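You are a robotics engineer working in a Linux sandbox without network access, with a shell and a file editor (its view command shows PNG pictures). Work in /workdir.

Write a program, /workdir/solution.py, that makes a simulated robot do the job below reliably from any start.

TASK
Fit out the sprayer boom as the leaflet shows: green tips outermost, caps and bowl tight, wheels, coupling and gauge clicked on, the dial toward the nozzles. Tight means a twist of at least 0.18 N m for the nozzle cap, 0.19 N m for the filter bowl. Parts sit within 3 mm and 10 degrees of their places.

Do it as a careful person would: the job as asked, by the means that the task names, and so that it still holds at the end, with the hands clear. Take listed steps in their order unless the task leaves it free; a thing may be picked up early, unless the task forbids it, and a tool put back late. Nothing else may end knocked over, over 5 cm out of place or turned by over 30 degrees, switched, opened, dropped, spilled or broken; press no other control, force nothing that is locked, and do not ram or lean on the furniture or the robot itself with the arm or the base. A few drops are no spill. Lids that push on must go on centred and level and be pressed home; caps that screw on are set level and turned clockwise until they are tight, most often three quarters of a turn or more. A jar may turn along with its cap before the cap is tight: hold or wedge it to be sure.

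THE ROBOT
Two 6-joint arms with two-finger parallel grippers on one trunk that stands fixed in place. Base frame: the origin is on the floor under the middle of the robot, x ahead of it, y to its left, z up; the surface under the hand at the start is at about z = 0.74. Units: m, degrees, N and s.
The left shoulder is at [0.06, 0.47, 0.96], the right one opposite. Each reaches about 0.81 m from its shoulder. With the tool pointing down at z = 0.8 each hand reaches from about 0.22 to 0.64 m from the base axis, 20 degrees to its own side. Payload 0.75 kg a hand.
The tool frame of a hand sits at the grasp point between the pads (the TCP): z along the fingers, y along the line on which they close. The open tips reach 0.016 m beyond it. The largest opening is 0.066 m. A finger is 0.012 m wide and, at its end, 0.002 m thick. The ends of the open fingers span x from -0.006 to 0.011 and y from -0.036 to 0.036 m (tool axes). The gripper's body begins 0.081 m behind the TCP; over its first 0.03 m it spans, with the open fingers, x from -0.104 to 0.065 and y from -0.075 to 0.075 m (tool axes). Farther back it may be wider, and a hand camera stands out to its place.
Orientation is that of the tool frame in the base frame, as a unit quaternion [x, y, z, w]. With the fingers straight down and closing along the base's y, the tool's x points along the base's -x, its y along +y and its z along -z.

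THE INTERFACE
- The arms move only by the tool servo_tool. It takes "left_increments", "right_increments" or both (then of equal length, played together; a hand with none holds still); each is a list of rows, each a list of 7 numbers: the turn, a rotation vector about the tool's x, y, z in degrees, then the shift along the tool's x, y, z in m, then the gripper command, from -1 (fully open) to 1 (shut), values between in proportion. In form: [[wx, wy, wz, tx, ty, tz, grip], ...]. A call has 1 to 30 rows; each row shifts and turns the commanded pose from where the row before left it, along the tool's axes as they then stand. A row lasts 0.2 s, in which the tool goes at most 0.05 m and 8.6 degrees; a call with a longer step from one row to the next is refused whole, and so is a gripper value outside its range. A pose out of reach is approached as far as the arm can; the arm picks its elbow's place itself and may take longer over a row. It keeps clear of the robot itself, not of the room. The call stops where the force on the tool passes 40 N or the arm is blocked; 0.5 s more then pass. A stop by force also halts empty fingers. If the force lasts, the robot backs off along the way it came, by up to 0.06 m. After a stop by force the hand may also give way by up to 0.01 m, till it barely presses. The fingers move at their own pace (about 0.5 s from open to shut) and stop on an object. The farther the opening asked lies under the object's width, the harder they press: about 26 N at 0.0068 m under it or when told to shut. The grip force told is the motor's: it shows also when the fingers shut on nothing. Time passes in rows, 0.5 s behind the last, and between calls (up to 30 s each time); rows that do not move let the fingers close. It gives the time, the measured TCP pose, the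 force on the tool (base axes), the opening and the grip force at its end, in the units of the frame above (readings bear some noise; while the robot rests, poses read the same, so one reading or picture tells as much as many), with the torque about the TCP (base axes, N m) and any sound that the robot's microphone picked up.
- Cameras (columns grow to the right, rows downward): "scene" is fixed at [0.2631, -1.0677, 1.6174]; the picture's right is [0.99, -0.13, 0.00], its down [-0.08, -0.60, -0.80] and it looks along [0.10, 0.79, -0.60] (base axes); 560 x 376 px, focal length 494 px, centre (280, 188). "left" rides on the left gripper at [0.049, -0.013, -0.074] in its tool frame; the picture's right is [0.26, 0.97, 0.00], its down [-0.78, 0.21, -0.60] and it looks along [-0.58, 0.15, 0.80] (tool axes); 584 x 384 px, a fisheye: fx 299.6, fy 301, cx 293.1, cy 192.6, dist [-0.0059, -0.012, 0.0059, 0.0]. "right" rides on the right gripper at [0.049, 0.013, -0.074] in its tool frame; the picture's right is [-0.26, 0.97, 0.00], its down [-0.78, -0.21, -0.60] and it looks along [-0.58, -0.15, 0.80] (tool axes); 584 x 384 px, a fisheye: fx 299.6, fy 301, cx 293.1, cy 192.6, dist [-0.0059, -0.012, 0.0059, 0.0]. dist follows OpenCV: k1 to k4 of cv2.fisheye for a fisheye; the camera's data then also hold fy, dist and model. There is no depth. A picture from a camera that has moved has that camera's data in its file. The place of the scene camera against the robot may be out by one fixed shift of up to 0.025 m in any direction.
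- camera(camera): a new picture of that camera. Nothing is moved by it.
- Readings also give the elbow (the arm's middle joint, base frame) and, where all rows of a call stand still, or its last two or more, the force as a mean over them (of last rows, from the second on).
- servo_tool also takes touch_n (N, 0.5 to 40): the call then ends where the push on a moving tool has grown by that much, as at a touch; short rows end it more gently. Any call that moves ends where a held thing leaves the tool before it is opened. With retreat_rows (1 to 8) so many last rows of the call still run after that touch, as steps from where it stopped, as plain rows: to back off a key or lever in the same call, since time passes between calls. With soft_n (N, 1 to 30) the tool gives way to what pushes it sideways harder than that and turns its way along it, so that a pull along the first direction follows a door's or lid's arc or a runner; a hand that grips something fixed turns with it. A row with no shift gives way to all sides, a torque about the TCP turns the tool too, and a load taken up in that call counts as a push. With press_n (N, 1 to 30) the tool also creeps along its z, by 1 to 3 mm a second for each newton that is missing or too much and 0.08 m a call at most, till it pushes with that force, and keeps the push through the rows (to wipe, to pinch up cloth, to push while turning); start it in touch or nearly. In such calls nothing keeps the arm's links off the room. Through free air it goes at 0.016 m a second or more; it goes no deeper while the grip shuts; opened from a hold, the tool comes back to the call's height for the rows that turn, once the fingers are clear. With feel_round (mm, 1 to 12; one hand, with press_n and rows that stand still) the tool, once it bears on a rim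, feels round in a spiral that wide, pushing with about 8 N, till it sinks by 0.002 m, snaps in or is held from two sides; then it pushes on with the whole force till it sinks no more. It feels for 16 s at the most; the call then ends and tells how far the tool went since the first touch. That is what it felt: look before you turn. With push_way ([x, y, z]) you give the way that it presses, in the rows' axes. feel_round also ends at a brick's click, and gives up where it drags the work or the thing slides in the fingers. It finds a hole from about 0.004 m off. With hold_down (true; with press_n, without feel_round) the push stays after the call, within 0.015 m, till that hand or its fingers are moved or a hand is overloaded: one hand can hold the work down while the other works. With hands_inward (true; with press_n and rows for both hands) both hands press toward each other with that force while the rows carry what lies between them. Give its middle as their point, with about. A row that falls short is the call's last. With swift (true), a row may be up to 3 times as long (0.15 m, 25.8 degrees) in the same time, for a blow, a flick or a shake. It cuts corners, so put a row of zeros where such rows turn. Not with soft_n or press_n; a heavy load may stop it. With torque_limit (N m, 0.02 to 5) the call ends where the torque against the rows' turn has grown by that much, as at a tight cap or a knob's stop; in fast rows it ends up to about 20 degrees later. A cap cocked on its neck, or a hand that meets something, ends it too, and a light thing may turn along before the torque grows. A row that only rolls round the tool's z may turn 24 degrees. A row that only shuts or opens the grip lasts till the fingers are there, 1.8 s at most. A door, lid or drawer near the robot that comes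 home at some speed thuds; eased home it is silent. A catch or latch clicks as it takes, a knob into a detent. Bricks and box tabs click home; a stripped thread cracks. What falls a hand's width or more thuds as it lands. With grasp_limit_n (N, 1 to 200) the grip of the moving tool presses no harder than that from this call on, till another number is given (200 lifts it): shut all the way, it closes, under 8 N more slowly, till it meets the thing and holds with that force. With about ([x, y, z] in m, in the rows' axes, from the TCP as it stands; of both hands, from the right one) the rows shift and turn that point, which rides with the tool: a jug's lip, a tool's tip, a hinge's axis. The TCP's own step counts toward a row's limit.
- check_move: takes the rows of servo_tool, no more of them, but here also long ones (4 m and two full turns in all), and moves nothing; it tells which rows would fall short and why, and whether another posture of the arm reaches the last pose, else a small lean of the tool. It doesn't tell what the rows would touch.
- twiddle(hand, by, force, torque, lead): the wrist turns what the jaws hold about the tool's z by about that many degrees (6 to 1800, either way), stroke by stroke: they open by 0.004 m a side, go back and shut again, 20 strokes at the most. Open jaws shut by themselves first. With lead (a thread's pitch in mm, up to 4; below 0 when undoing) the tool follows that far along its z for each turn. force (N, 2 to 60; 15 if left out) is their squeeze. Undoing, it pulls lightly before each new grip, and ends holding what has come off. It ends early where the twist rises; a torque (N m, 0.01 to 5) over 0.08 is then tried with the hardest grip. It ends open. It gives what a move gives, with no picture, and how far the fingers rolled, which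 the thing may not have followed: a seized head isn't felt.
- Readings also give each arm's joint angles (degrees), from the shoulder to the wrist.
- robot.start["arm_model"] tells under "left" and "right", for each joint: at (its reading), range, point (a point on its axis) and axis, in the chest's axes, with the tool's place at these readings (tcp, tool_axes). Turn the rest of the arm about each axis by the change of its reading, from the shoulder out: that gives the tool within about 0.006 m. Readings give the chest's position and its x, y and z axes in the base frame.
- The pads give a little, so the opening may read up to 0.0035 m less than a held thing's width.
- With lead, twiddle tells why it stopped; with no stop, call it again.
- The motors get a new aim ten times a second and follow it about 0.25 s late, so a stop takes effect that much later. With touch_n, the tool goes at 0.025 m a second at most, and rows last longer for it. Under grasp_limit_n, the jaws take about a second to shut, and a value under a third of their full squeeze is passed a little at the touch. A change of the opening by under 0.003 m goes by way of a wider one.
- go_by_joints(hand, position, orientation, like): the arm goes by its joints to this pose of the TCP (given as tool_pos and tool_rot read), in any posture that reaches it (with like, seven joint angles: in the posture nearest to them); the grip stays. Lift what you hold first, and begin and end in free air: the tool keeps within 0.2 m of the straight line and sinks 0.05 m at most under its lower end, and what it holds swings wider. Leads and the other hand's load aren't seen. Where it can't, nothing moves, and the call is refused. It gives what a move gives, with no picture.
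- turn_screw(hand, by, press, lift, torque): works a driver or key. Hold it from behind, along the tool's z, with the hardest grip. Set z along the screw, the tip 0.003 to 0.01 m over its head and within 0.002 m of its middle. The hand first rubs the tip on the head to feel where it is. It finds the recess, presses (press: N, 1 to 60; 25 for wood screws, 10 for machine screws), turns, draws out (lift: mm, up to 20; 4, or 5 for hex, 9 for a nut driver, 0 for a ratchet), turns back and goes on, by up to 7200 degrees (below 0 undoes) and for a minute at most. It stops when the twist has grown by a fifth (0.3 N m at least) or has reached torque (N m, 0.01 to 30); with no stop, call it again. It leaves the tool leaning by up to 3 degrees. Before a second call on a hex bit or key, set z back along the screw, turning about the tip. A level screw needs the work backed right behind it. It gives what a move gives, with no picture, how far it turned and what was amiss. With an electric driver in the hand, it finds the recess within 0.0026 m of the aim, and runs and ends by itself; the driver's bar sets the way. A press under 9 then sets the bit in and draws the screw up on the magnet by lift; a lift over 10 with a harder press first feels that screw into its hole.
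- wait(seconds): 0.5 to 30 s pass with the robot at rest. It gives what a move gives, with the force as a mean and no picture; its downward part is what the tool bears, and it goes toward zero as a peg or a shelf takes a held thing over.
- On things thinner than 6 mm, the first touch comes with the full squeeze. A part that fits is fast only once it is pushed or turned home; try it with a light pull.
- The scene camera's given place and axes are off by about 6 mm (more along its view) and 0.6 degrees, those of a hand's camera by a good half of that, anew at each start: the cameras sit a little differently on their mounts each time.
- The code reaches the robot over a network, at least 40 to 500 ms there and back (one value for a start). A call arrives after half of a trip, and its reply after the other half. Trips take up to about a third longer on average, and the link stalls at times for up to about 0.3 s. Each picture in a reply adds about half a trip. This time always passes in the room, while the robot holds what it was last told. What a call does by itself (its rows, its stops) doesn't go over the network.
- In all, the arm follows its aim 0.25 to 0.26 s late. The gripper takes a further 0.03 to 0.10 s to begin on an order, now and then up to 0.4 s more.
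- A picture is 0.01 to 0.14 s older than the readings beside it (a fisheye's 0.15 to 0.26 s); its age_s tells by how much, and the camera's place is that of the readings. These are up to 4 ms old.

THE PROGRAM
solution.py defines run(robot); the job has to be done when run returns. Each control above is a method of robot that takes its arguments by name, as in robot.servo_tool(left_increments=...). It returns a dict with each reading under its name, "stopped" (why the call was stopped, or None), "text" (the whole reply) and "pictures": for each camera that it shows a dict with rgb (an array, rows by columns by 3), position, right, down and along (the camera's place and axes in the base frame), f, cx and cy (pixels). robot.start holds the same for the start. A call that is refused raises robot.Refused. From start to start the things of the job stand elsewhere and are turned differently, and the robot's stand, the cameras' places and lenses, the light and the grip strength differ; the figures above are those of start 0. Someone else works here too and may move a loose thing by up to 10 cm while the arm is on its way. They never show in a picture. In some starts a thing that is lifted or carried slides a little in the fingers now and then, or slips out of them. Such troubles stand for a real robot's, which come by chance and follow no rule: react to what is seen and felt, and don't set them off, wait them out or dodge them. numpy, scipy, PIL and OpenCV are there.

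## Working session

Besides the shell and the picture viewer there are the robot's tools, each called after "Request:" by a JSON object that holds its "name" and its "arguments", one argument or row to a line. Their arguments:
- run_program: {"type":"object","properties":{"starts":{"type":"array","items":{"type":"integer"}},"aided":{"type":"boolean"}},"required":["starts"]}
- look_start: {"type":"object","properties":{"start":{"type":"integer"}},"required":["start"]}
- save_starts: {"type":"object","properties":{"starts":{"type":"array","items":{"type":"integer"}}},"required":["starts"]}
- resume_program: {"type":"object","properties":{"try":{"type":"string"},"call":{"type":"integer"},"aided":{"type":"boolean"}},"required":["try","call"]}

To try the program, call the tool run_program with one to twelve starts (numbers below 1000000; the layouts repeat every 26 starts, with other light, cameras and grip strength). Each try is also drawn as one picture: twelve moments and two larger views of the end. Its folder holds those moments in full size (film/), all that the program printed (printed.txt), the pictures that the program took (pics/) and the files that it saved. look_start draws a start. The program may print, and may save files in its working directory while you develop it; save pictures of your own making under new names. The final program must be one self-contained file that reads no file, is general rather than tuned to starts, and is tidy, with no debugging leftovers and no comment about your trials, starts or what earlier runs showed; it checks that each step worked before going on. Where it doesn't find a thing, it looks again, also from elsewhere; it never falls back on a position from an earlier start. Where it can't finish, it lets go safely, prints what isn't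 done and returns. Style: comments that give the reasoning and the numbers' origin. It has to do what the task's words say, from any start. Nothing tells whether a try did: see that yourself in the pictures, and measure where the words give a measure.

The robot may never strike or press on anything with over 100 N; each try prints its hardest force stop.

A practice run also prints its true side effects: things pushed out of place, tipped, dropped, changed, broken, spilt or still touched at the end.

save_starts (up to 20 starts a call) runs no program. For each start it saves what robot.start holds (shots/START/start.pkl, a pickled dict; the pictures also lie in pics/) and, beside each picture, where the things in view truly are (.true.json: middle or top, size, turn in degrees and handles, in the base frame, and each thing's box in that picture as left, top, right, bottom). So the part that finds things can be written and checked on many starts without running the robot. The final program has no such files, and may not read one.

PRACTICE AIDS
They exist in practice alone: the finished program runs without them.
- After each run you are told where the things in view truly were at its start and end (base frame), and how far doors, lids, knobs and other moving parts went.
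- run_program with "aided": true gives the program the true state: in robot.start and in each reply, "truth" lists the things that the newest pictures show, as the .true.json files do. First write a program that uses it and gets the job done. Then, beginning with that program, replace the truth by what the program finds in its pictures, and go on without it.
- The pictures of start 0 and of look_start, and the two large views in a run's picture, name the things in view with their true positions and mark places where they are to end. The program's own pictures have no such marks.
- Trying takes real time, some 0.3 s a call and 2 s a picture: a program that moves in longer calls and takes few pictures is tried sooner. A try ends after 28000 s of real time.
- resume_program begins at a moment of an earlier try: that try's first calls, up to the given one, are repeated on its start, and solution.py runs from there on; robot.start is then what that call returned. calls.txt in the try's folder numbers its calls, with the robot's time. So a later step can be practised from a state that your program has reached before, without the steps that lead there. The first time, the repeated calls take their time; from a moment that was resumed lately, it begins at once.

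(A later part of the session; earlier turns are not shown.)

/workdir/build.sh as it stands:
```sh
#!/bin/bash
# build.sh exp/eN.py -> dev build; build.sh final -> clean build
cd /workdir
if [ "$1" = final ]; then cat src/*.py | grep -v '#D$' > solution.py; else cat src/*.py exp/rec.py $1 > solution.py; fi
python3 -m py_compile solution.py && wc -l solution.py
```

```bash
cd /workdir && cp -r src bak/src_018 && ./build.sh final && python3 lint.py && awk 'length>120' solution.py | wc -l && awk 'length>130' solution.py | wc -l && sed -n '1,/^BLUE, RED/p' solution.py; ls v | head -50
```

```text
2231 solution.py
unknown attrs ['Refused', '_replace', 'as_matrix', 'as_rotvec', 'camera', 'cost', 'default_rng', 'end', 'equations', 'from_matrix', 'from_quat', 'from_rotvec', 'normal', 'servo_tool', 'simplices', 'x']
unused []
42
2
import collections
import contextlib
import copy
import functools
import itertools
import re

import cv2
import numpy as np
from scipy.optimize import least_squares
from scipy.spatial import ConvexHull
from scipy.spatial.transform import Rotation

MM = 1e-3
DEG = np.pi / 180
EX, EY, UP = np.eye(3)


# ---------------------------------------------------------------- geometry
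# Poses are 4 x 4 matrices, in metres; angles are in radians.

def norm(v):
    return np.linalg.norm(v, axis=-1)


def unit(v):
    v = np.asarray(v, float)
    return v / np.maximum(norm(v), 1e-12)[..., None]


def level(v):
    """The horizontal share of a vector."""
    return np.asarray(v, float) * [1, 1, 0]


def rot(vector):
    return Rotation.from_rotvec(vector).as_matrix()


def rotvec(matrix):
    return Rotation.from_matrix(matrix[:3, :3]).as_rotvec()


def yaw_matrix(a):
    return np.array([[np.cos(a), -np.sin(a), 0], [np.sin(a), np.cos(a), 0], [0, 0, 1]])


def pitch_matrix(a):
    return np.array([[np.cos(a), 0, np.sin(a)], [0, 1, 0], [-np.sin(a), 0, np.cos(a)]])


def angle_between(a, b):
    return np.arccos(np.clip(unit(a) @ unit(b), -1, 1))


def swing(a, b):
    """The shortest turn that takes direction a to direction b."""
    return rot(unit(np.cross(a, b) + 1e-12 * EX) * angle_between(a, b))


def wrap(angle, period=2 * np.pi):
    return (angle + period / 2) % period - period / 2


def frame(turn=np.eye(3), place=(0, 0, 0)):
    pose = np.eye(4)
    pose[:3, :3], pose[:3, 3] = turn, place
    return pose


def shift(offset):
    return frame(place=offset)


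def raised(pose, height):
    return shift(UP * height) @ pose


def inv(pose):
    return frame(pose[:3, :3].T, -pose[:3, :3].T @ pose[:3, 3])


def apply(pose, points):
    return np.asarray(points) @ pose[:3, :3].T + pose[:3, 3]


def turn_about(point, turn):
    return frame(turn, point - turn @ point)


def grid(*axes):
    return np.stack(np.meshgrid(*axes, indexing="ij"), -1).reshape(-1, len(axes))


def spread(*deviations):
    """The information matrix of independent errors with these deviations."""
    return np.diag(1 / np.square(deviations))


# ---------------------------------------------------------------- solids

def lathe(profile, at=(0, 0, 0), axis=UP):
    """Cone faces from a profile in mm.

    The profile lists (radius, height) points, up the outside and in over the
    top; a colour between them paints the faces that follow.
    """
    faces, last, colour = [], None, None
    for entry in profile:
        if len(entry) == 3:
            colour = entry
            continue
        if last is not None:
            faces.append(("cone", np.multiply(at, MM), axis, np.multiply([*last, *entry], MM), colour))
        last = entry
    return faces


def hull(corners, colour):
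    return [("hull", np.multiply(corners, MM), colour)]


def box(xs, ys, zs, colour):
    return hull(list(itertools.product(xs, ys, zs)), colour)


class Shape:
    """A rigid thing of cone faces and convex blocks, to be seen along rays."""

    SIDE_SHADE = 0.62   # a wall's brightness against a top's, lit from above

    def __init__(self, pieces, spacing):
        cones = [p[1:] for p in pieces if p[0] == "cone"]
        self.origin, self.axis, profile, colour = (
            np.array([c[i] for c in cones], float).reshape(-1, n) for i, n in enumerate((3, 3, 4, 3)))
        self.r0, self.z0, self.r1, self.z1 = profile.T
        self.length = np.hypot(self.r1 - self.r0, self.z1 - self.z0)
        # Each face is the line n_r * r + n_z * z = offset, turned round its axis.
        self.n_r, self.n_z = (self.z1 - self.z0) / self.length, (self.r0 - self.r1) / self.length
        self.offset = self.n_r * self.r0 + self.n_z * self.z0
        self.colour = colour * self._shade(self.n_z * self.axis[:, 2])
        self.blocks = []
        edges = self._rims(spacing)
        for _, corners, paint in (p for p in pieces if p[0] == "hull"):
            edges += self._add_block(corners, paint, spacing)
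        self.points, self.tangents = (np.concatenate(e) for e in zip(*edges))
        counts = np.where(abs(self.n_r) > 0.1, np.round(self.length / spacing), 0).astype(int)
        self.limb_face = np.repeat(np.arange(len(counts)), counts)
        self.limb_share = np.concatenate([(np.arange(n) + 0.5) / max(n, 1) for n in [0, *counts]])
        self.centre = (self.points.min(0) + self.points.max(0)) / 2
        self.radius = norm(self.points - self.centre).max() + spacing

    def _shade(self, upward):
        return (self.SIDE_SHADE + (1 - self.SIDE_SHADE) * np.clip(upward, 0, 1))[:, None]

    def _rims(self, spacing):
        rims = {}
        for origin, axis, *ends in zip(self.origin, self.axis, self.r0, self.z0, self.r1, self.z1):
            for r, z in (ends[:2], ends[2:]):
                turn = np.linspace(0, 2 * np.pi, int(2 * np.pi * r / spacing), endpoint=False)
                out = np.c_[np.cos(turn), np.sin(turn), 0 * turn] @ swing(UP, axis).T
                rims[(*origin, r, z)] = (origin + z * axis + r * out, np.cross(axis, out))
        return list(rims.values())

    def _add_block(self, corners, paint, spacing):
        body = ConvexHull(corners)
        planes = np.unique(body.equations.round(8), axis=0)
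        self.blocks.append((planes, np.multiply(paint, self._shade(planes[:, 2]))))
        on_plane = abs(corners @ planes[:, :3].T + planes[:, 3]) < 1e-6
        edges = []
        for i, j in itertools.combinations(range(len(corners)), 2):
            normals = planes[on_plane[i] & on_plane[j], :3]
            if len(normals) > 1 and (normals @ normals.T).min() < 0.9:
                line = corners[j] - corners[i]
                share = np.linspace(0, 1, int(norm(line) / spacing + 0.37) + 2)[1:-1, None]
                edges.append((corners[i] + share * line, unit(line) + 0 * share))
        return edges

    def cast(self, eye, rays):
        """Depth and colour of the first face that each ray from the eye meets."""
        depth, colour = np.full(len(rays), np.inf), np.zeros((len(rays), 3))
        if len(self.r0):
            start = eye - self.origin
            z, dz = (start * self.axis).sum(1), rays @ self.axis.T
            a, b, c = 1 - dz ** 2, rays @ start.T - z * dz, (start ** 2).sum(1) - z ** 2
            k, dk, weight = self.offset - self.n_z * z, -self.n_z * dz, self.n_r ** 2 + 1e-10
            qa, qb, qc = weight * a - dk ** 2, weight * b - k * dk, weight * c - k ** 2
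            ray, face = np.nonzero((qb ** 2 * (1 + 1e-12) > qa * qc) & (qa != 0))
            qa, qb, a, b, dz = (v[ray, face] for v in (qa, qb, a, b, dz))
            found = np.full((len(rays), len(z)), np.inf)
            for sign in (-1, 1):
                t = (sign * np.sqrt(abs(qb ** 2 - qa * qc[face])) - qb) / qa
                out = np.sqrt(abs(a * t * t + 2 * b * t + c[face])) - self.r0[face]
                up = z[face] + t * dz - self.z0[face]
                along = up * self.n_r[face] - out * self.n_z[face]
                hit = ((t > 0) & (along >= 0) & (along <= self.length[face])
                       & (abs(out * self.n_r[face] + up * self.n_z[face]) < 1e-5))
                found[ray[hit], face[hit]] = np.minimum(found[ray[hit], face[hit]], t[hit])
            depth, colour = found.min(1), self.colour[found.argmin(1)]
        for planes, paints in self.blocks:
            closing = rays @ planes[:, :3].T + 1e-12
            t = -(planes[:, :3] @ eye + planes[:, 3]) / closing
            entries = np.where(closing < 0, t, -np.inf)
            enter, leave = entries.max(1), np.where(closing > 0, t, np.inf).min(1)
            hit = (enter > 0) & (enter < leave) & (enter < depth)
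            depth[hit], colour[hit] = enter[hit], paints[entries[hit].argmax(1)]
        return depth, colour

    def edges(self, eye):
        """Points and tangents of all rims, creases and outlines, seen from the eye."""
        i, share = self.limb_face, self.limb_share
        axis, start = self.axis[i], eye - self.origin[i]
        height = (start * axis).sum(1)
        toward = start - height[:, None] * axis
        cos = (self.offset[i] - self.n_z[i] * height) / (self.n_r[i] * norm(toward) + 1e-12)
        cos, toward = np.clip(cos, -1, 1)[:, None], unit(toward)
        dr, dz = (self.r1 - self.r0)[i, None], (self.z1 - self.z0)[i, None]
        points, tangents = [self.points], [self.tangents]
        for side in (-1, 1):
            out = cos * toward + side * np.sqrt(1 - cos ** 2) * np.cross(axis, toward)
            line = dr * out + dz * axis
            points.append(self.origin[i] + self.r0[i, None] * out + self.z0[i, None] * axis + share[:, None] * line)
            tangents.append(unit(line))
        return np.concatenate(points), np.concatenate(tangents)


# ---------------------------------------------------------------- the things
# Sizes are in mm, measured on the parts. Colours are those of a top face in a
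# picture scaled so that the bench is TABLE.

TABLE, PLATE, WHITE, STEEL = (185, 185, 185), (85, 90, 100), (240, 240, 240), (290, 290, 290)
BLACK, HOLE, FINGER, BRASS, BORE = (28, 28, 29), (4, 4, 4), (42, 42, 42), (225, 180, 85), (90, 55, 15)

TABLE_Z = 0.74
PIXEL_CENTRE = 0.5      # the given centre counts from a pixel's corner

# The boom's frame: on the bench under the plate's middle, x from the nozzles
# toward the feed pipe, y toward the coupling.
PLATE_HALF = (78.5, 194.5)
NOZZLE_X, FEED_X, VALVE_X = -37, 47, 6
NOZZLE_YS, VALVE_YS = (150, 50, -50, -150), (100, -100)
FILTER_Y, SOCKET_Y, PLUG_Y = 42, -32, 165


def about(middle, half):
    return middle - half, middle + half


def boom_shape(spacing):
    pipe_z = 32.2
    pieces = box(about(0, PLATE_HALF[0]), about(0, PLATE_HALF[1]), (0, 10), PLATE)
    pieces += box((-76.3, -63.7), about(0, 42.2), (9, 10.3), WHITE)
    for x, y in [(NOZZLE_X, y) for y in (-125, -26, 26, 125)] + [(FEED_X, 122), (FEED_X, -72)]:
        pieces += box(about(x, 14.8), about(y, 6.8), (10, 44), WHITE)
    for y in NOZZLE_YS:
        pieces += box(about(NOZZLE_X, 12.6), about(y, 11.6), (18.5, 46), BLACK)
        pieces += lathe([BLACK, (10.4, 46), (10.4, 73.4), (7.6, 73.4), HOLE, (7.6, 47), (0, 47)], (NOZZLE_X, y, 0))
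    for y in VALVE_YS:
        pieces += lathe([BLACK, (0, 7.4), (11.4, 7.4), (11.4, 15.8), (9.5, 15.8), STEEL, (9.5, 179.3), BLACK,
                         (11.4, 179.3), (11.4, 187.5), (0, 187.5)], (NOZZLE_X, 0, pipe_z), np.sign(y) * EY)
        pieces += lathe([BLACK, (8.5, NOZZLE_X), (8.5, FEED_X)], (0, y, pipe_z), EX)
        pieces += box(about(VALVE_X, 12.4), about(y, 11.5), (19.2, 49.2), BLACK)
        pieces += lathe([BRASS, (8.8, 49.2), (8.8, 56.9), (3.7, 56.9), (3.7, 68.7), (2.7, 69.7), (0, 69.7)],
                        (VALVE_X, y, 0))
    pieces += lathe([BLACK, (0, -111.7), (9.3, -111.7), (9.3, PLUG_Y)], (FEED_X, 0, pipe_z), EY)
    pieces += lathe([BLACK, (22.7, 10), (22.7, 47.2), (17.5, 47.2), (17.5, 59.4), (15.5, 59.4), HOLE, (15.5, 52),
                     (10.4, 52), (10.4, 60.4), BLACK, (0, 60.4)], (FEED_X, FILTER_Y, 0))
    pieces += lathe([BRASS, (12.2, 10), (12.2, 48), (13.1, 48), (13.1, 49.8), (10.9, 51.4), (10.9, 66.2),
                     (9.9, 67.2), (6.2, 67.2), BORE, (6.2, 50), (0, 50)], (FEED_X, SOCKET_Y, 0))
    pieces += lathe([BRASS, (12.6, 10), (12.6, 51), (6.8, 51), (6.8, 70.4), (5.3, 71.9), (0, 71.9)],
                    (FEED_X, PLUG_Y, 0))
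    return Shape(pieces, spacing)


def leaflet_shape():
    """An A3 sheet that leans back by 30 degrees, with the two dark drawings of its last row."""
    def sheet(corners, front, colour):
        return hull(np.array([(x, y, z) for y, z in corners for x in (front, 1)]) @ pitch_matrix(30 * DEG).T, colour)

    return Shape(sheet(itertools.product(about(0, 210), (6, 308)), 0, STEEL)
                 + sheet(itertools.product((-194, -56), (23, 79)), -0.1, PLATE)
                 + sheet(((95, 39), (79, 68), (-43, 53), (-35, 21)), -0.1, PLATE), 6 * MM)


BOOM, BOOM_CLOSE_UP, LEAFLET = boom_shape(4 * MM), boom_shape(2.2 * MM), leaflet_shape()

# The hand's frame has the tool's axes and lies midway between the fingers'
# end edges, which are 16 mm beyond the TCP and 3.5 mm toward the camera.
HAND_IN_TOOL = shift([3.5 * MM, 0, 16 * MM])
FULL_OPENING = 66 * MM

# One finger of a shut hand: a wedge whose inner face falls back by 5.5
# degrees, on a thicker root.
FINGER_WEDGE = ([(x, y, 0) for x in (-4.93, 4.93) for y in (0, 1.76)]
                + [(x, y, -53) for x in (-23.3, 15.75) for y in (5.09, 24.89)])
FINGER_ROOT = [(x, y, z) for y in (4.5, 29)
               for x, z in ((-24, -52), (16, -52), (26, -60), (27, -76), (20, -101), (-38, -101))]


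def finger_pair(corners, opening):
    return [piece for side in (1, -1)
            for piece in hull([(x, side * (y + opening / MM / 2), z) for x, y, z in corners], FINGER)]




BLUE, RED, GREEN, YELLOW, ORANGE = (75, 125, 198), (218, 60, 48), (90, 140, 65), (232, 188, 58), (228, 115, 48)
a.png
b.png
```

```bash
cd /workdir && cat src/30_vision.py | sed '/^class Fit/,$d'; cat src/50_boom.py
```

```text
# ---------------------------------------------------------------- seeing

def tone(rgb):
    """Log brightness and two log colour ratios.

    Differences of these do not change with exposure or colour cast. The
    ratios weigh more, since shade and gloss change mostly the brightness.
    """
    mix = np.array([[1 / 3, 1.0, 0.5], [1 / 3, -1.0, 0.5], [1 / 3, 0.0, -1.0]], np.float32)
    return np.log(np.asarray(rgb, np.float32) + 12) @ mix


def sample(image, pixels):
    flat = np.asarray(pixels, np.float32).reshape(-1, 2)
    padded = np.pad(flat, ((0, 1024 - len(flat) % 1024), (0, 0))).reshape(-1, 1024, 2)
    values = cv2.remap(image, padded, None, cv2.INTER_LINEAR, borderMode=cv2.BORDER_REPLICATE)
    return values.reshape(-1, *image.shape[2:])[:len(flat)].reshape(pixels.shape[:-1] + image.shape[2:])


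class View:
    """A hand camera's fisheye picture and the pose from which it was taken."""

    def __init__(self, picture, pose, angles=None):
        self.rgb = cv2.GaussianBlur(np.asarray(picture["rgb"], np.float32), (0, 0), 0.6)
        self.focal = np.array([picture["f"], picture["fy"]])
        self.middle = np.array([picture["cx"], picture["cy"]]) - PIXEL_CENTRE
        self.bend = [*picture["dist"][::-1], 1.0]
        self.pose, self.angles = pose, angles

    @property
    def eye(self):
        return self.pose[:3, 3]

    def moved(self, pose):
        other = copy.copy(self)
        other.pose = pose
        return other

    def project(self, points):
        p = (points - self.eye) @ self.pose[:3, :3]
        off = np.hypot(p[..., 0], p[..., 1]) + 1e-12
        angle = np.arctan2(off, p[..., 2])
        scale = angle * np.polyval(self.bend, angle ** 2) / off
        return p[..., :2] * scale[..., None] * self.focal + self.middle

    def rays(self, pixels):
        p = (pixels - self.middle) / self.focal
        angle = bent = norm(p)
        for _ in range(3):
            angle = bent / np.polyval(self.bend, angle ** 2)
        rays = np.concatenate([unit(p) * np.sin(angle)[..., None], np.cos(angle)[..., None]], -1)
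        return rays @ self.pose[:3, :3].T

    def on_level(self, pixels, z):
        """Where the pixels' rays come down to a height."""
        rays = self.rays(pixels)
        return self.eye + rays * (z - self.eye[2]) / np.minimum(rays[..., 2:], -1e-3)

    def shows(self, pixels, margin=3):
        """Inside the frame, and inside the lens's image circle of 318 px."""
        size = np.array(self.rgb.shape[1::-1])
        inside = ((pixels > margin) & (pixels < size - 1 - margin)).all(-1)
        return inside & (norm(pixels - self.middle) < 318 - margin)

    def expect(self, pixels, scene):
        """Depth and colour that the scene, a list of (shape, pose), gives these pixels."""
        rays = self.rays(pixels)
        depth, colour = np.full(len(rays), np.inf), np.tile(np.array(TABLE, float), (len(rays), 1))
        for shape, pose in scene:
            to_centre = apply(pose, shape.centre) - self.eye
            near = np.flatnonzero(norm(np.cross(rays, to_centre)) < shape.radius)
            if len(near):
                d, c = shape.cast(apply(inv(pose), self.eye), rays[near] @ pose[:3, :3])
                nearer = d < depth[near]
                depth[near[nearer]], colour[near[nearer]] = d[nearer], c[nearer]
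        return depth, colour

    def render(self, scene, step=4):
        """Coarse pictures of the scene's depth and colour."""
        rows, columns = (np.arange(step / 2 - 0.5, n, step) for n in self.rgb.shape[:2])
        return [cv2.resize(np.float32(values).reshape(len(rows), len(columns), -1), self.rgb.shape[1::-1],
                           interpolation=cv2.INTER_NEAREST) for values in self.expect(grid(rows, columns)[:, ::-1], scene)]


class Edges:
    """A shape's visible edges in one view, each with the steps of colour found across it."""

    CHOICES = 3

    def __init__(self, view, shape, pose, others, reach):
        points, tangents = shape.edges(apply(inv(pose), view.eye))
        world = apply(pose, points)
        pixels = view.project(world)
        run = view.project(apply(pose, points + 1e-4 * tangents)) - pixels
        normals = unit(run[:, ::-1] * [1, -1])
        scene = [(shape, pose), *others]
        keep = np.flatnonzero(view.shows(pixels))
        keep = keep[view.expect(pixels[keep], scene)[0] > norm(world[keep] - view.eye) - 0.5 * MM]
        before, after = (view.expect(pixels[keep] + s * normals[keep], scene)[1] for s in (-0.4, 0.4))
        step = tone(after) - tone(before)
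        clear = norm(step) > 0.25
        keep, step, paint = keep[clear], step[clear], unit(after - before)[clear]
        self.view, self.index, self.points, self.normals = view, keep, points[keep], normals[keep]

        offsets = np.arange(-reach - 2, reach + 3)
        lines = pixels[keep, None] + offsets[:, None] * self.normals[:, None]
        aside = unit(run[keep])[:, None]
        colours = sum(sample(view.rgb, lines + s * aside) for s in (-1, 0, 1)) / 3
        slope = np.einsum("nkc,nc->nk", colours[:, 2:] - colours[:, :-2], paint)
        low, peak, high = slope[:, :-2], slope[:, 1:-1], slope[:, 2:]
        seen = tone(colours[:, 4:]) - tone(colours[:, :-4])
        along = np.maximum(np.einsum("nkc,nc->nk", seen, unit(step)), 0)
        # A step counts by how much of the expected one it has, and how well its hue agrees.
        score = np.clip(1.8 * along / norm(step)[:, None] - 0.25, 0, 1) * (along / (norm(seen) + 1e-6)) ** 3
        score *= (peak > low) & (peak >= high) & (peak > 4) & view.shows(lines[:, 2:-2], 2)
        place = offsets[2:-2] + 0.5 * (high - low) / np.maximum(2 * peak - low - high, 1e-6)
        best = np.argsort(-score * (1 - 0.3 * abs(offsets[2:-2]) / reach), 1)[:, :self.CHOICES]
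        self.score = np.take_along_axis(score, best, 1)
        self.found = (np.clip(np.take_along_axis(place, best, 1), -99, 99)
                      + (pixels[keep] * self.normals).sum(1)[:, None])

    def across(self, world):
        return (self.view.project(world) * self.normals).sum(-1)

    def match(self, pose, centre, blur):
        """Each edge's miss in pixels, its weight, and its change with a turn and shift of the pose."""
        world = apply(pose, self.points)
        here = self.across(world)
        gradient = ((self.across(world + 1e-5 * np.eye(3)[:, None]) - here) / 1e-5).T
        miss = self.found - here[:, None]
        weight = self.score * np.exp(-0.5 * (miss / blur) ** 2)
        total = weight.sum(1) + 1e-12
        return (weight * miss).sum(1) / total, total / (total + 0.15), np.c_[np.cross(world - centre, gradient), gradient]




# ---------------------------------------------------------------- the boom, and the arms' errors

def upright(x, y, yaw=0.0, z=TABLE_Z):
    return frame(yaw_matrix(yaw), (x, y, z))


def likeliest(shape, view, others, xs, ys, yaws):
    """Of a grid of poses on the bench, the one where a large thing's pattern correlates best with the view."""
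    eye, low, high = np.array([-0.1, 0, 2.0]), shape.points.min(0) - 18 * MM, shape.points.max(0) + 18 * MM
    rays = unit(grid(np.linspace(low[0], high[0], 17), np.linspace(low[1], high[1], 31), [0]) - eye)
    depth, colour = shape.cast(eye, rays)
    bench = np.isinf(depth)
    depth[bench], colour[bench] = -eye[2] / rays[bench, 2], TABLE
    points, pattern = eye + depth[:, None] * rays, tone(colour) - tone(colour).mean(0)
    image, free = cv2.GaussianBlur(tone(view.rgb), (0, 0), 2.5), np.float32(np.isinf(view.render(others)[0]))
    best = (-1, None)
    for yaw in yaws:
        places = grid(xs, ys, [TABLE_Z])
        pixels = view.project(points @ yaw_matrix(yaw).T + places[:, None])
        weight = (sample(free, pixels) * view.shows(pixels))[..., None]
        seen = sample(image, pixels)
        seen = (seen - (seen * weight).sum(1, keepdims=True) / (weight.sum(1, keepdims=True) + 1)) * weight
        score = (seen * pattern).sum((1, 2)) / np.sqrt((seen ** 2).sum((1, 2)) * (pattern ** 2).sum() + 1e-6)
        if score.max() > best[0]:
            best = (score.max(), frame(yaw_matrix(yaw), places[score.argmax()]))
    return best[1]


class Boom:
    """The boom's pose. Being rigid and rich in edges, it also serves as the arms' calibration target."""

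    LOCKED = 0.4        # share of edges found; a right fit has over 0.5, a wrong one under 0.3
    # How far the readings may be out: the task gives some mm and 2 to 6 degrees.
    ERRORS = np.r_[np.array([1, 1, 1.5, 3, 3, 3, 1.5, 1.5, 1.5]) * DEG, np.array([3, 3, 3, 3]) * MM]
    PLAY = np.r_[np.array([0.25, 0.25, 0.6]) * DEG, [0.6 * MM] * 3]     # what no fixed error explains

    def __init__(self, arms):
        self.arms, self.pose, self.sightings = arms, None, []

    def sight(self, arm, view):
        """Looks for the boom in a view, and if it is there, learns from it."""
        view = arm.placed(view)
        fingers = arm.fingers(view)
        if self.pose is None:       # anywhere that both arms might reach
            ranges = np.arange(0.36, 0.6, 0.01), np.arange(-0.4, 0.4, 0.01), np.arange(-20, 21, 5) * DEG
        else:
            steps = np.arange(-2, 3) * 0.6 if any(s[0] is arm for s in self.sightings) else np.arange(-6, 7)
            ranges = self.pose[0, 3] + steps * 0.01, self.pose[1, 3] + steps * 0.01, rotvec(self.pose)[2] + steps * 2 * DEG
        fit = Fit([(view, [fingers])], BOOM, likeliest(BOOM, view, [fingers], *ranges),
                  spread(*[3 * DEG] * 3, *[12 * MM] * 3), (14, 10, 6, 3))
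        if fit.share < self.LOCKED or fit.count < 100:
            return False
        hand = fingers[1]
        to_hand = np.kron(np.eye(2), hand[:3, :3].T)
        to_hand[3:, :3] = hand[:3, :3].T @ np.cross(np.eye(3), hand[:3, 3] - apply(fit.pose, BOOM.centre)).T
        doubt = to_hand @ np.linalg.inv(fit.information) @ to_hand.T + np.diag(self.PLAY ** 2)
        self.sightings.append((arm, view.angles, inv(hand) @ fit.pose, np.linalg.inv(np.linalg.cholesky(doubt))))
        if self.pose is None:
            self.pose = fit.pose
        self._solve()
        return True

    def touch_up(self, arm, view, others):
        """Corrects where the hand is taken to be, if the view shows enough of the boom; gives the view so placed.

        The calibration is good to about 1 mm, so a fit that asks for over 4 mm has caught the wrong edges.
        """
        view = arm.placed(view)
        fingers = arm.fingers(view)
        pivot = (inv(self.pose) @ fingers[1])[:3, 3]
        fit = Fit([(view, [fingers, *others])], BOOM_CLOSE_UP, self.pose, spread(*[0.3 * DEG] * 3, *[1 * MM] * 3), (6, 3), pivot)
        note('    boom', round(fit.share, 2), round(fit.count), -apply(fit.pose - self.pose, pivot) / MM, rotvec(self.pose @ inv(fit.pose)) / DEG)  #D
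        if fit.share > 0.8 * self.LOCKED and fit.count > 60 and norm(apply(fit.pose - self.pose, pivot)) < 4 * MM:
            arm.touch_up = self.pose @ inv(fit.pose)
        return view.moved(arm.hand @ arm.mount)

    def near(self, point, margin):
        return (abs(apply(inv(self.pose), point)[:2]) < np.multiply(PLATE_HALF, MM) + margin).all()

    def _solve(self):
        """The boom's pose, flat on the bench, and the arms' errors that best explain all sightings."""
        def unpack(x):
            return upright(x[0] / 100, x[1] / 100, x[2] * DEG), dict(zip(self.arms, x[3:].reshape(2, -1) * self.ERRORS))

        def misses(x):
            pose, errors = unpack(x)
            rests = [(seen @ inv(pose) @ arm.hand_for(q, errors[arm]), weight) for arm, q, seen, weight in self.sightings]
            return np.concatenate([x[3:]] + [weight @ np.r_[rotvec(rest), rest[:3, 3]] for rest, weight in rests])

        start = np.r_[self.pose[:2, 3] * 100, rotvec(self.pose)[2] / DEG,
                      np.concatenate([arm.error / self.ERRORS for arm in self.arms])]
        self.pose, errors = unpack(least_squares(misses, start, loss="soft_l1", f_scale=2, max_nfev=8).x)
        for arm in self.arms:
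            arm.error = errors[arm]
```

```bash
cd /workdir && grep -n '.\{121,\}' src/*.py | grep -v '#D$' | sed 's/^src\///'
```

```text
25_parts.py:63:    lathe([BLACK, (0, 20), (18, 20), (18, 0), SMOKE, (22.3, 0), (22.3, 12), (21.6, 12.5), (21.6, 57), (18, 61), (0, 61)]),
30_vision.py:82:                           interpolation=cv2.INTER_NEAREST) for values in self.expect(grid(rows, columns)[:, ::-1], scene)]
30_vision.py:133:        return (weight * miss).sum(1) / total, total / (total + 0.15), np.c_[np.cross(world - centre, gradient), gradient]
40_arm.py:24:    return [frame(rot(about_axis * i / count) @ start[:3, :3], start[:3, 3] + way * i / count) for i in range(1, count + 1)]
40_arm.py:45:        self.bounds = np.array([(-170, -90, 16, -170, 0, -173), (170, self.lean_limit / DEG - 1.2, 170, 170, 124, 173)]) * DEG
40_arm.py:73:        lean = np.arctan2(np.hypot(x, y), z) - np.arctan2(self.fore * np.sin(bend), self.upper + self.fore * np.cos(bend))
40_arm.py:93:        left = np.array([(self.lean_limit / DEG - 2 - q[1]) / 6, (q[2] - 18) / 30, (135 - q[2]) / 15, (115 - abs(q[3])) / 80,
40_arm.py:125:        return (self.reply[self.side + "_wrist_torque"] + np.cross((self.hand @ inv(HAND_IN_TOOL))[:3, 3] - point, self.force))[2]
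50_boom.py:50:            ranges = self.pose[0, 3] + steps * 0.01, self.pose[1, 3] + steps * 0.01, rotvec(self.pose)[2] + steps * 2 * DEG
50_boom.py:73:        fit = Fit([(view, [fingers, *others])], BOOM_CLOSE_UP, self.pose, spread(*[0.3 * DEG] * 3, *[1 * MM] * 3), (6, 3), pivot)
50_boom.py:89:            rests = [(seen @ inv(pose) @ arm.hand_for(q, errors[arm]), weight) for arm, q, seen, weight in self.sightings]
60_bench.py:133:        return (x > self.XS[0] + margin) & (x < self.XS[1] - margin) & (y > self.YS[0] + margin) & (y < self.YS[1] - margin)
60_bench.py:152:        fit = Fit([(view, others)], LEAFLET, pose, spread(0.5 * DEG, 0.5 * DEG, 4 * DEG, 12 * MM, 12 * MM, 2 * MM), (12, 6, 3))
60_bench.py:175:        # Parts that are there give about 0.6 of their edges and 0.5 of their colours, the plain racks 0.75 of their edges.
60_bench.py:281:        stays = any(old.merit >= new.merit or old.sure and (old.kind is new.kind or not new.kind.grips) for old in rivals)
70_plan.py:12:    return points[np.union1d(np.unique((points / spacing).round(), axis=0, return_index=True)[1], range(len(corners)))] * MM
70_plan.py:103:    return np.unique(np.concatenate([kind.shape.edges(yaw_matrix(a * DEG)[:, 0])[0] for a in range(0, 180, 20)]), axis=0)
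70_plan.py:111:    A lying part's flange gets a wider berth, most of all where it is farther from the camera, whose depth is least sure.
70_plan.py:205:        self.places = [Choices(arm, self.relief, self.kind, seat.pose(bench.boom.pose), grips, seat.overtravel) for arm in arms]
70_plan.py:229:        spots += free_spots(self.bench, self.relief, lambda place: norm(place - self.thing.centre) + abs(reaches(place) - 0.5).min(), 2)
70_plan.py:235:        leaving = np.array([[choices.costs for choices in station] for station in stations])     # station, arm, grip, pitch
70_plan.py:237:        onward = np.array([places.costs.min(0, keepdims=True) if self.any_spin else places.costs for places in self.places])
70_plan.py:257:                + self.skew(turn) ** 2 + (np.ptp(maybe) - np.ptp(surely)) / MM + (aside / (3 * MM)) ** 2 + 2 * MM / depth)
70_plan.py:261:        """The pads square the part up, which may tip a standing one but only swings a lying one round. 1 is tolerable."""
70_plan.py:262:        return abs(wrap(angle_between(turn[:, 1], self.start[:3, 2]), 90 * DEG)) / ((7 if self.thing.standing else 22) * DEG)
70_plan.py:344:         + [Seat(GAUGE, FEED_X, SOCKET_Y, CLICKED, 67.2, 51.5, 50), Seat(COUPLING, FEED_X, PLUG_Y, CLICKED, 71.9, 60, 52)])
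75_crew.py:65:            for x, y, z, heading, lean in ((0.27, 0.1, 0.26, 0, 0), (0.36, 0.0, 0.2, -50, 20), (0.42, 0.2, 0.19, -70, 0),
75_crew.py:66:                                           (0.5, 0.15, 0.18, -120, 0), (0.46, 0.1, 0.26, 0, 0), (0.42, 0.05, 0.17, -20, 20),
75_crew.py:67:                                           (0.33, 0.1, 0.19, 20, 0), (0.4, 0.12, 0.15, -45, 10), (0.3, 0.25, 0.26, -20, 0),
75_crew.py:92:                * np.interp(np.arccos(-unit(way)[:, 2]) / DEG, (12, 25, 50, 65), (0.2, 1, 1, 0.4)))    # glare, or hidden
75_crew.py:96:            for x, y, heading in grid((0.27, 0.37, 0.47, 0.56), np.arange(-0.6, 0.61, 0.12), np.arange(-135, 136, 45) * DEG):
75_crew.py:109:            effort = [0.6 + norm((hand - arm.goal)[:3, 3]) + 0.4 * (arm not in self.away) for arm, hand, _ in self.outlooks]
75_crew.py:152:            place = level(point - 0.09 * yaw_matrix(heading)[:, 0]) + UP * max(self.CRUISE + 12 * MM, point[2] + 45 * MM)
75_crew.py:159:                alike = max(0.0, 1 - angle_between(view.eye - point, apply(near, arm.mount[:3, 3]) - point) / (30 * DEG))
75_crew.py:175:        self.spots = apply(self.boom.pose, grid(np.arange(-0.21, 0.27, 0.015), np.arange(-0.57, 0.58, 0.015), [22 * MM]))
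80_job.py:78:        self.arm.follow([shift(yaw_matrix(8 * np.pi * share)[:, 0] * share * spiral) @ hand for share in shares] + [hand],
80_job.py:109:        slid = max((fitted(turn_about(apply(hand, pinch), rot(hand[:3, 1] * turn * DEG)) @ pose @ shift(-UP * drop * MM))
80_job.py:143:        costs = np.array([pose_cost(self.arm, self.relief, self.hand_at(sense * turn * DEG), hand_skin(self.WIDE), 5 * MM)
80_job.py:234:        """Looks at a part and its neighbours from the side, then from over where the hand is to grip it, or another side."""
80_job.py:343:        """Down until the bench holds the part back, and lets go. In free air the lag stays under 1.5 mm, the force under 2.5 N."""
80_job.py:363:            poses = [upright(*spot[:2], yaw) @ hold.kind.laid(turn) for spot in spots for yaw in np.arange(0, 360, 20) * DEG]
80_job.py:427:        """Grips a part that is on its seat but not home; one that sits askew or spins freely is lifted and set on anew."""
```

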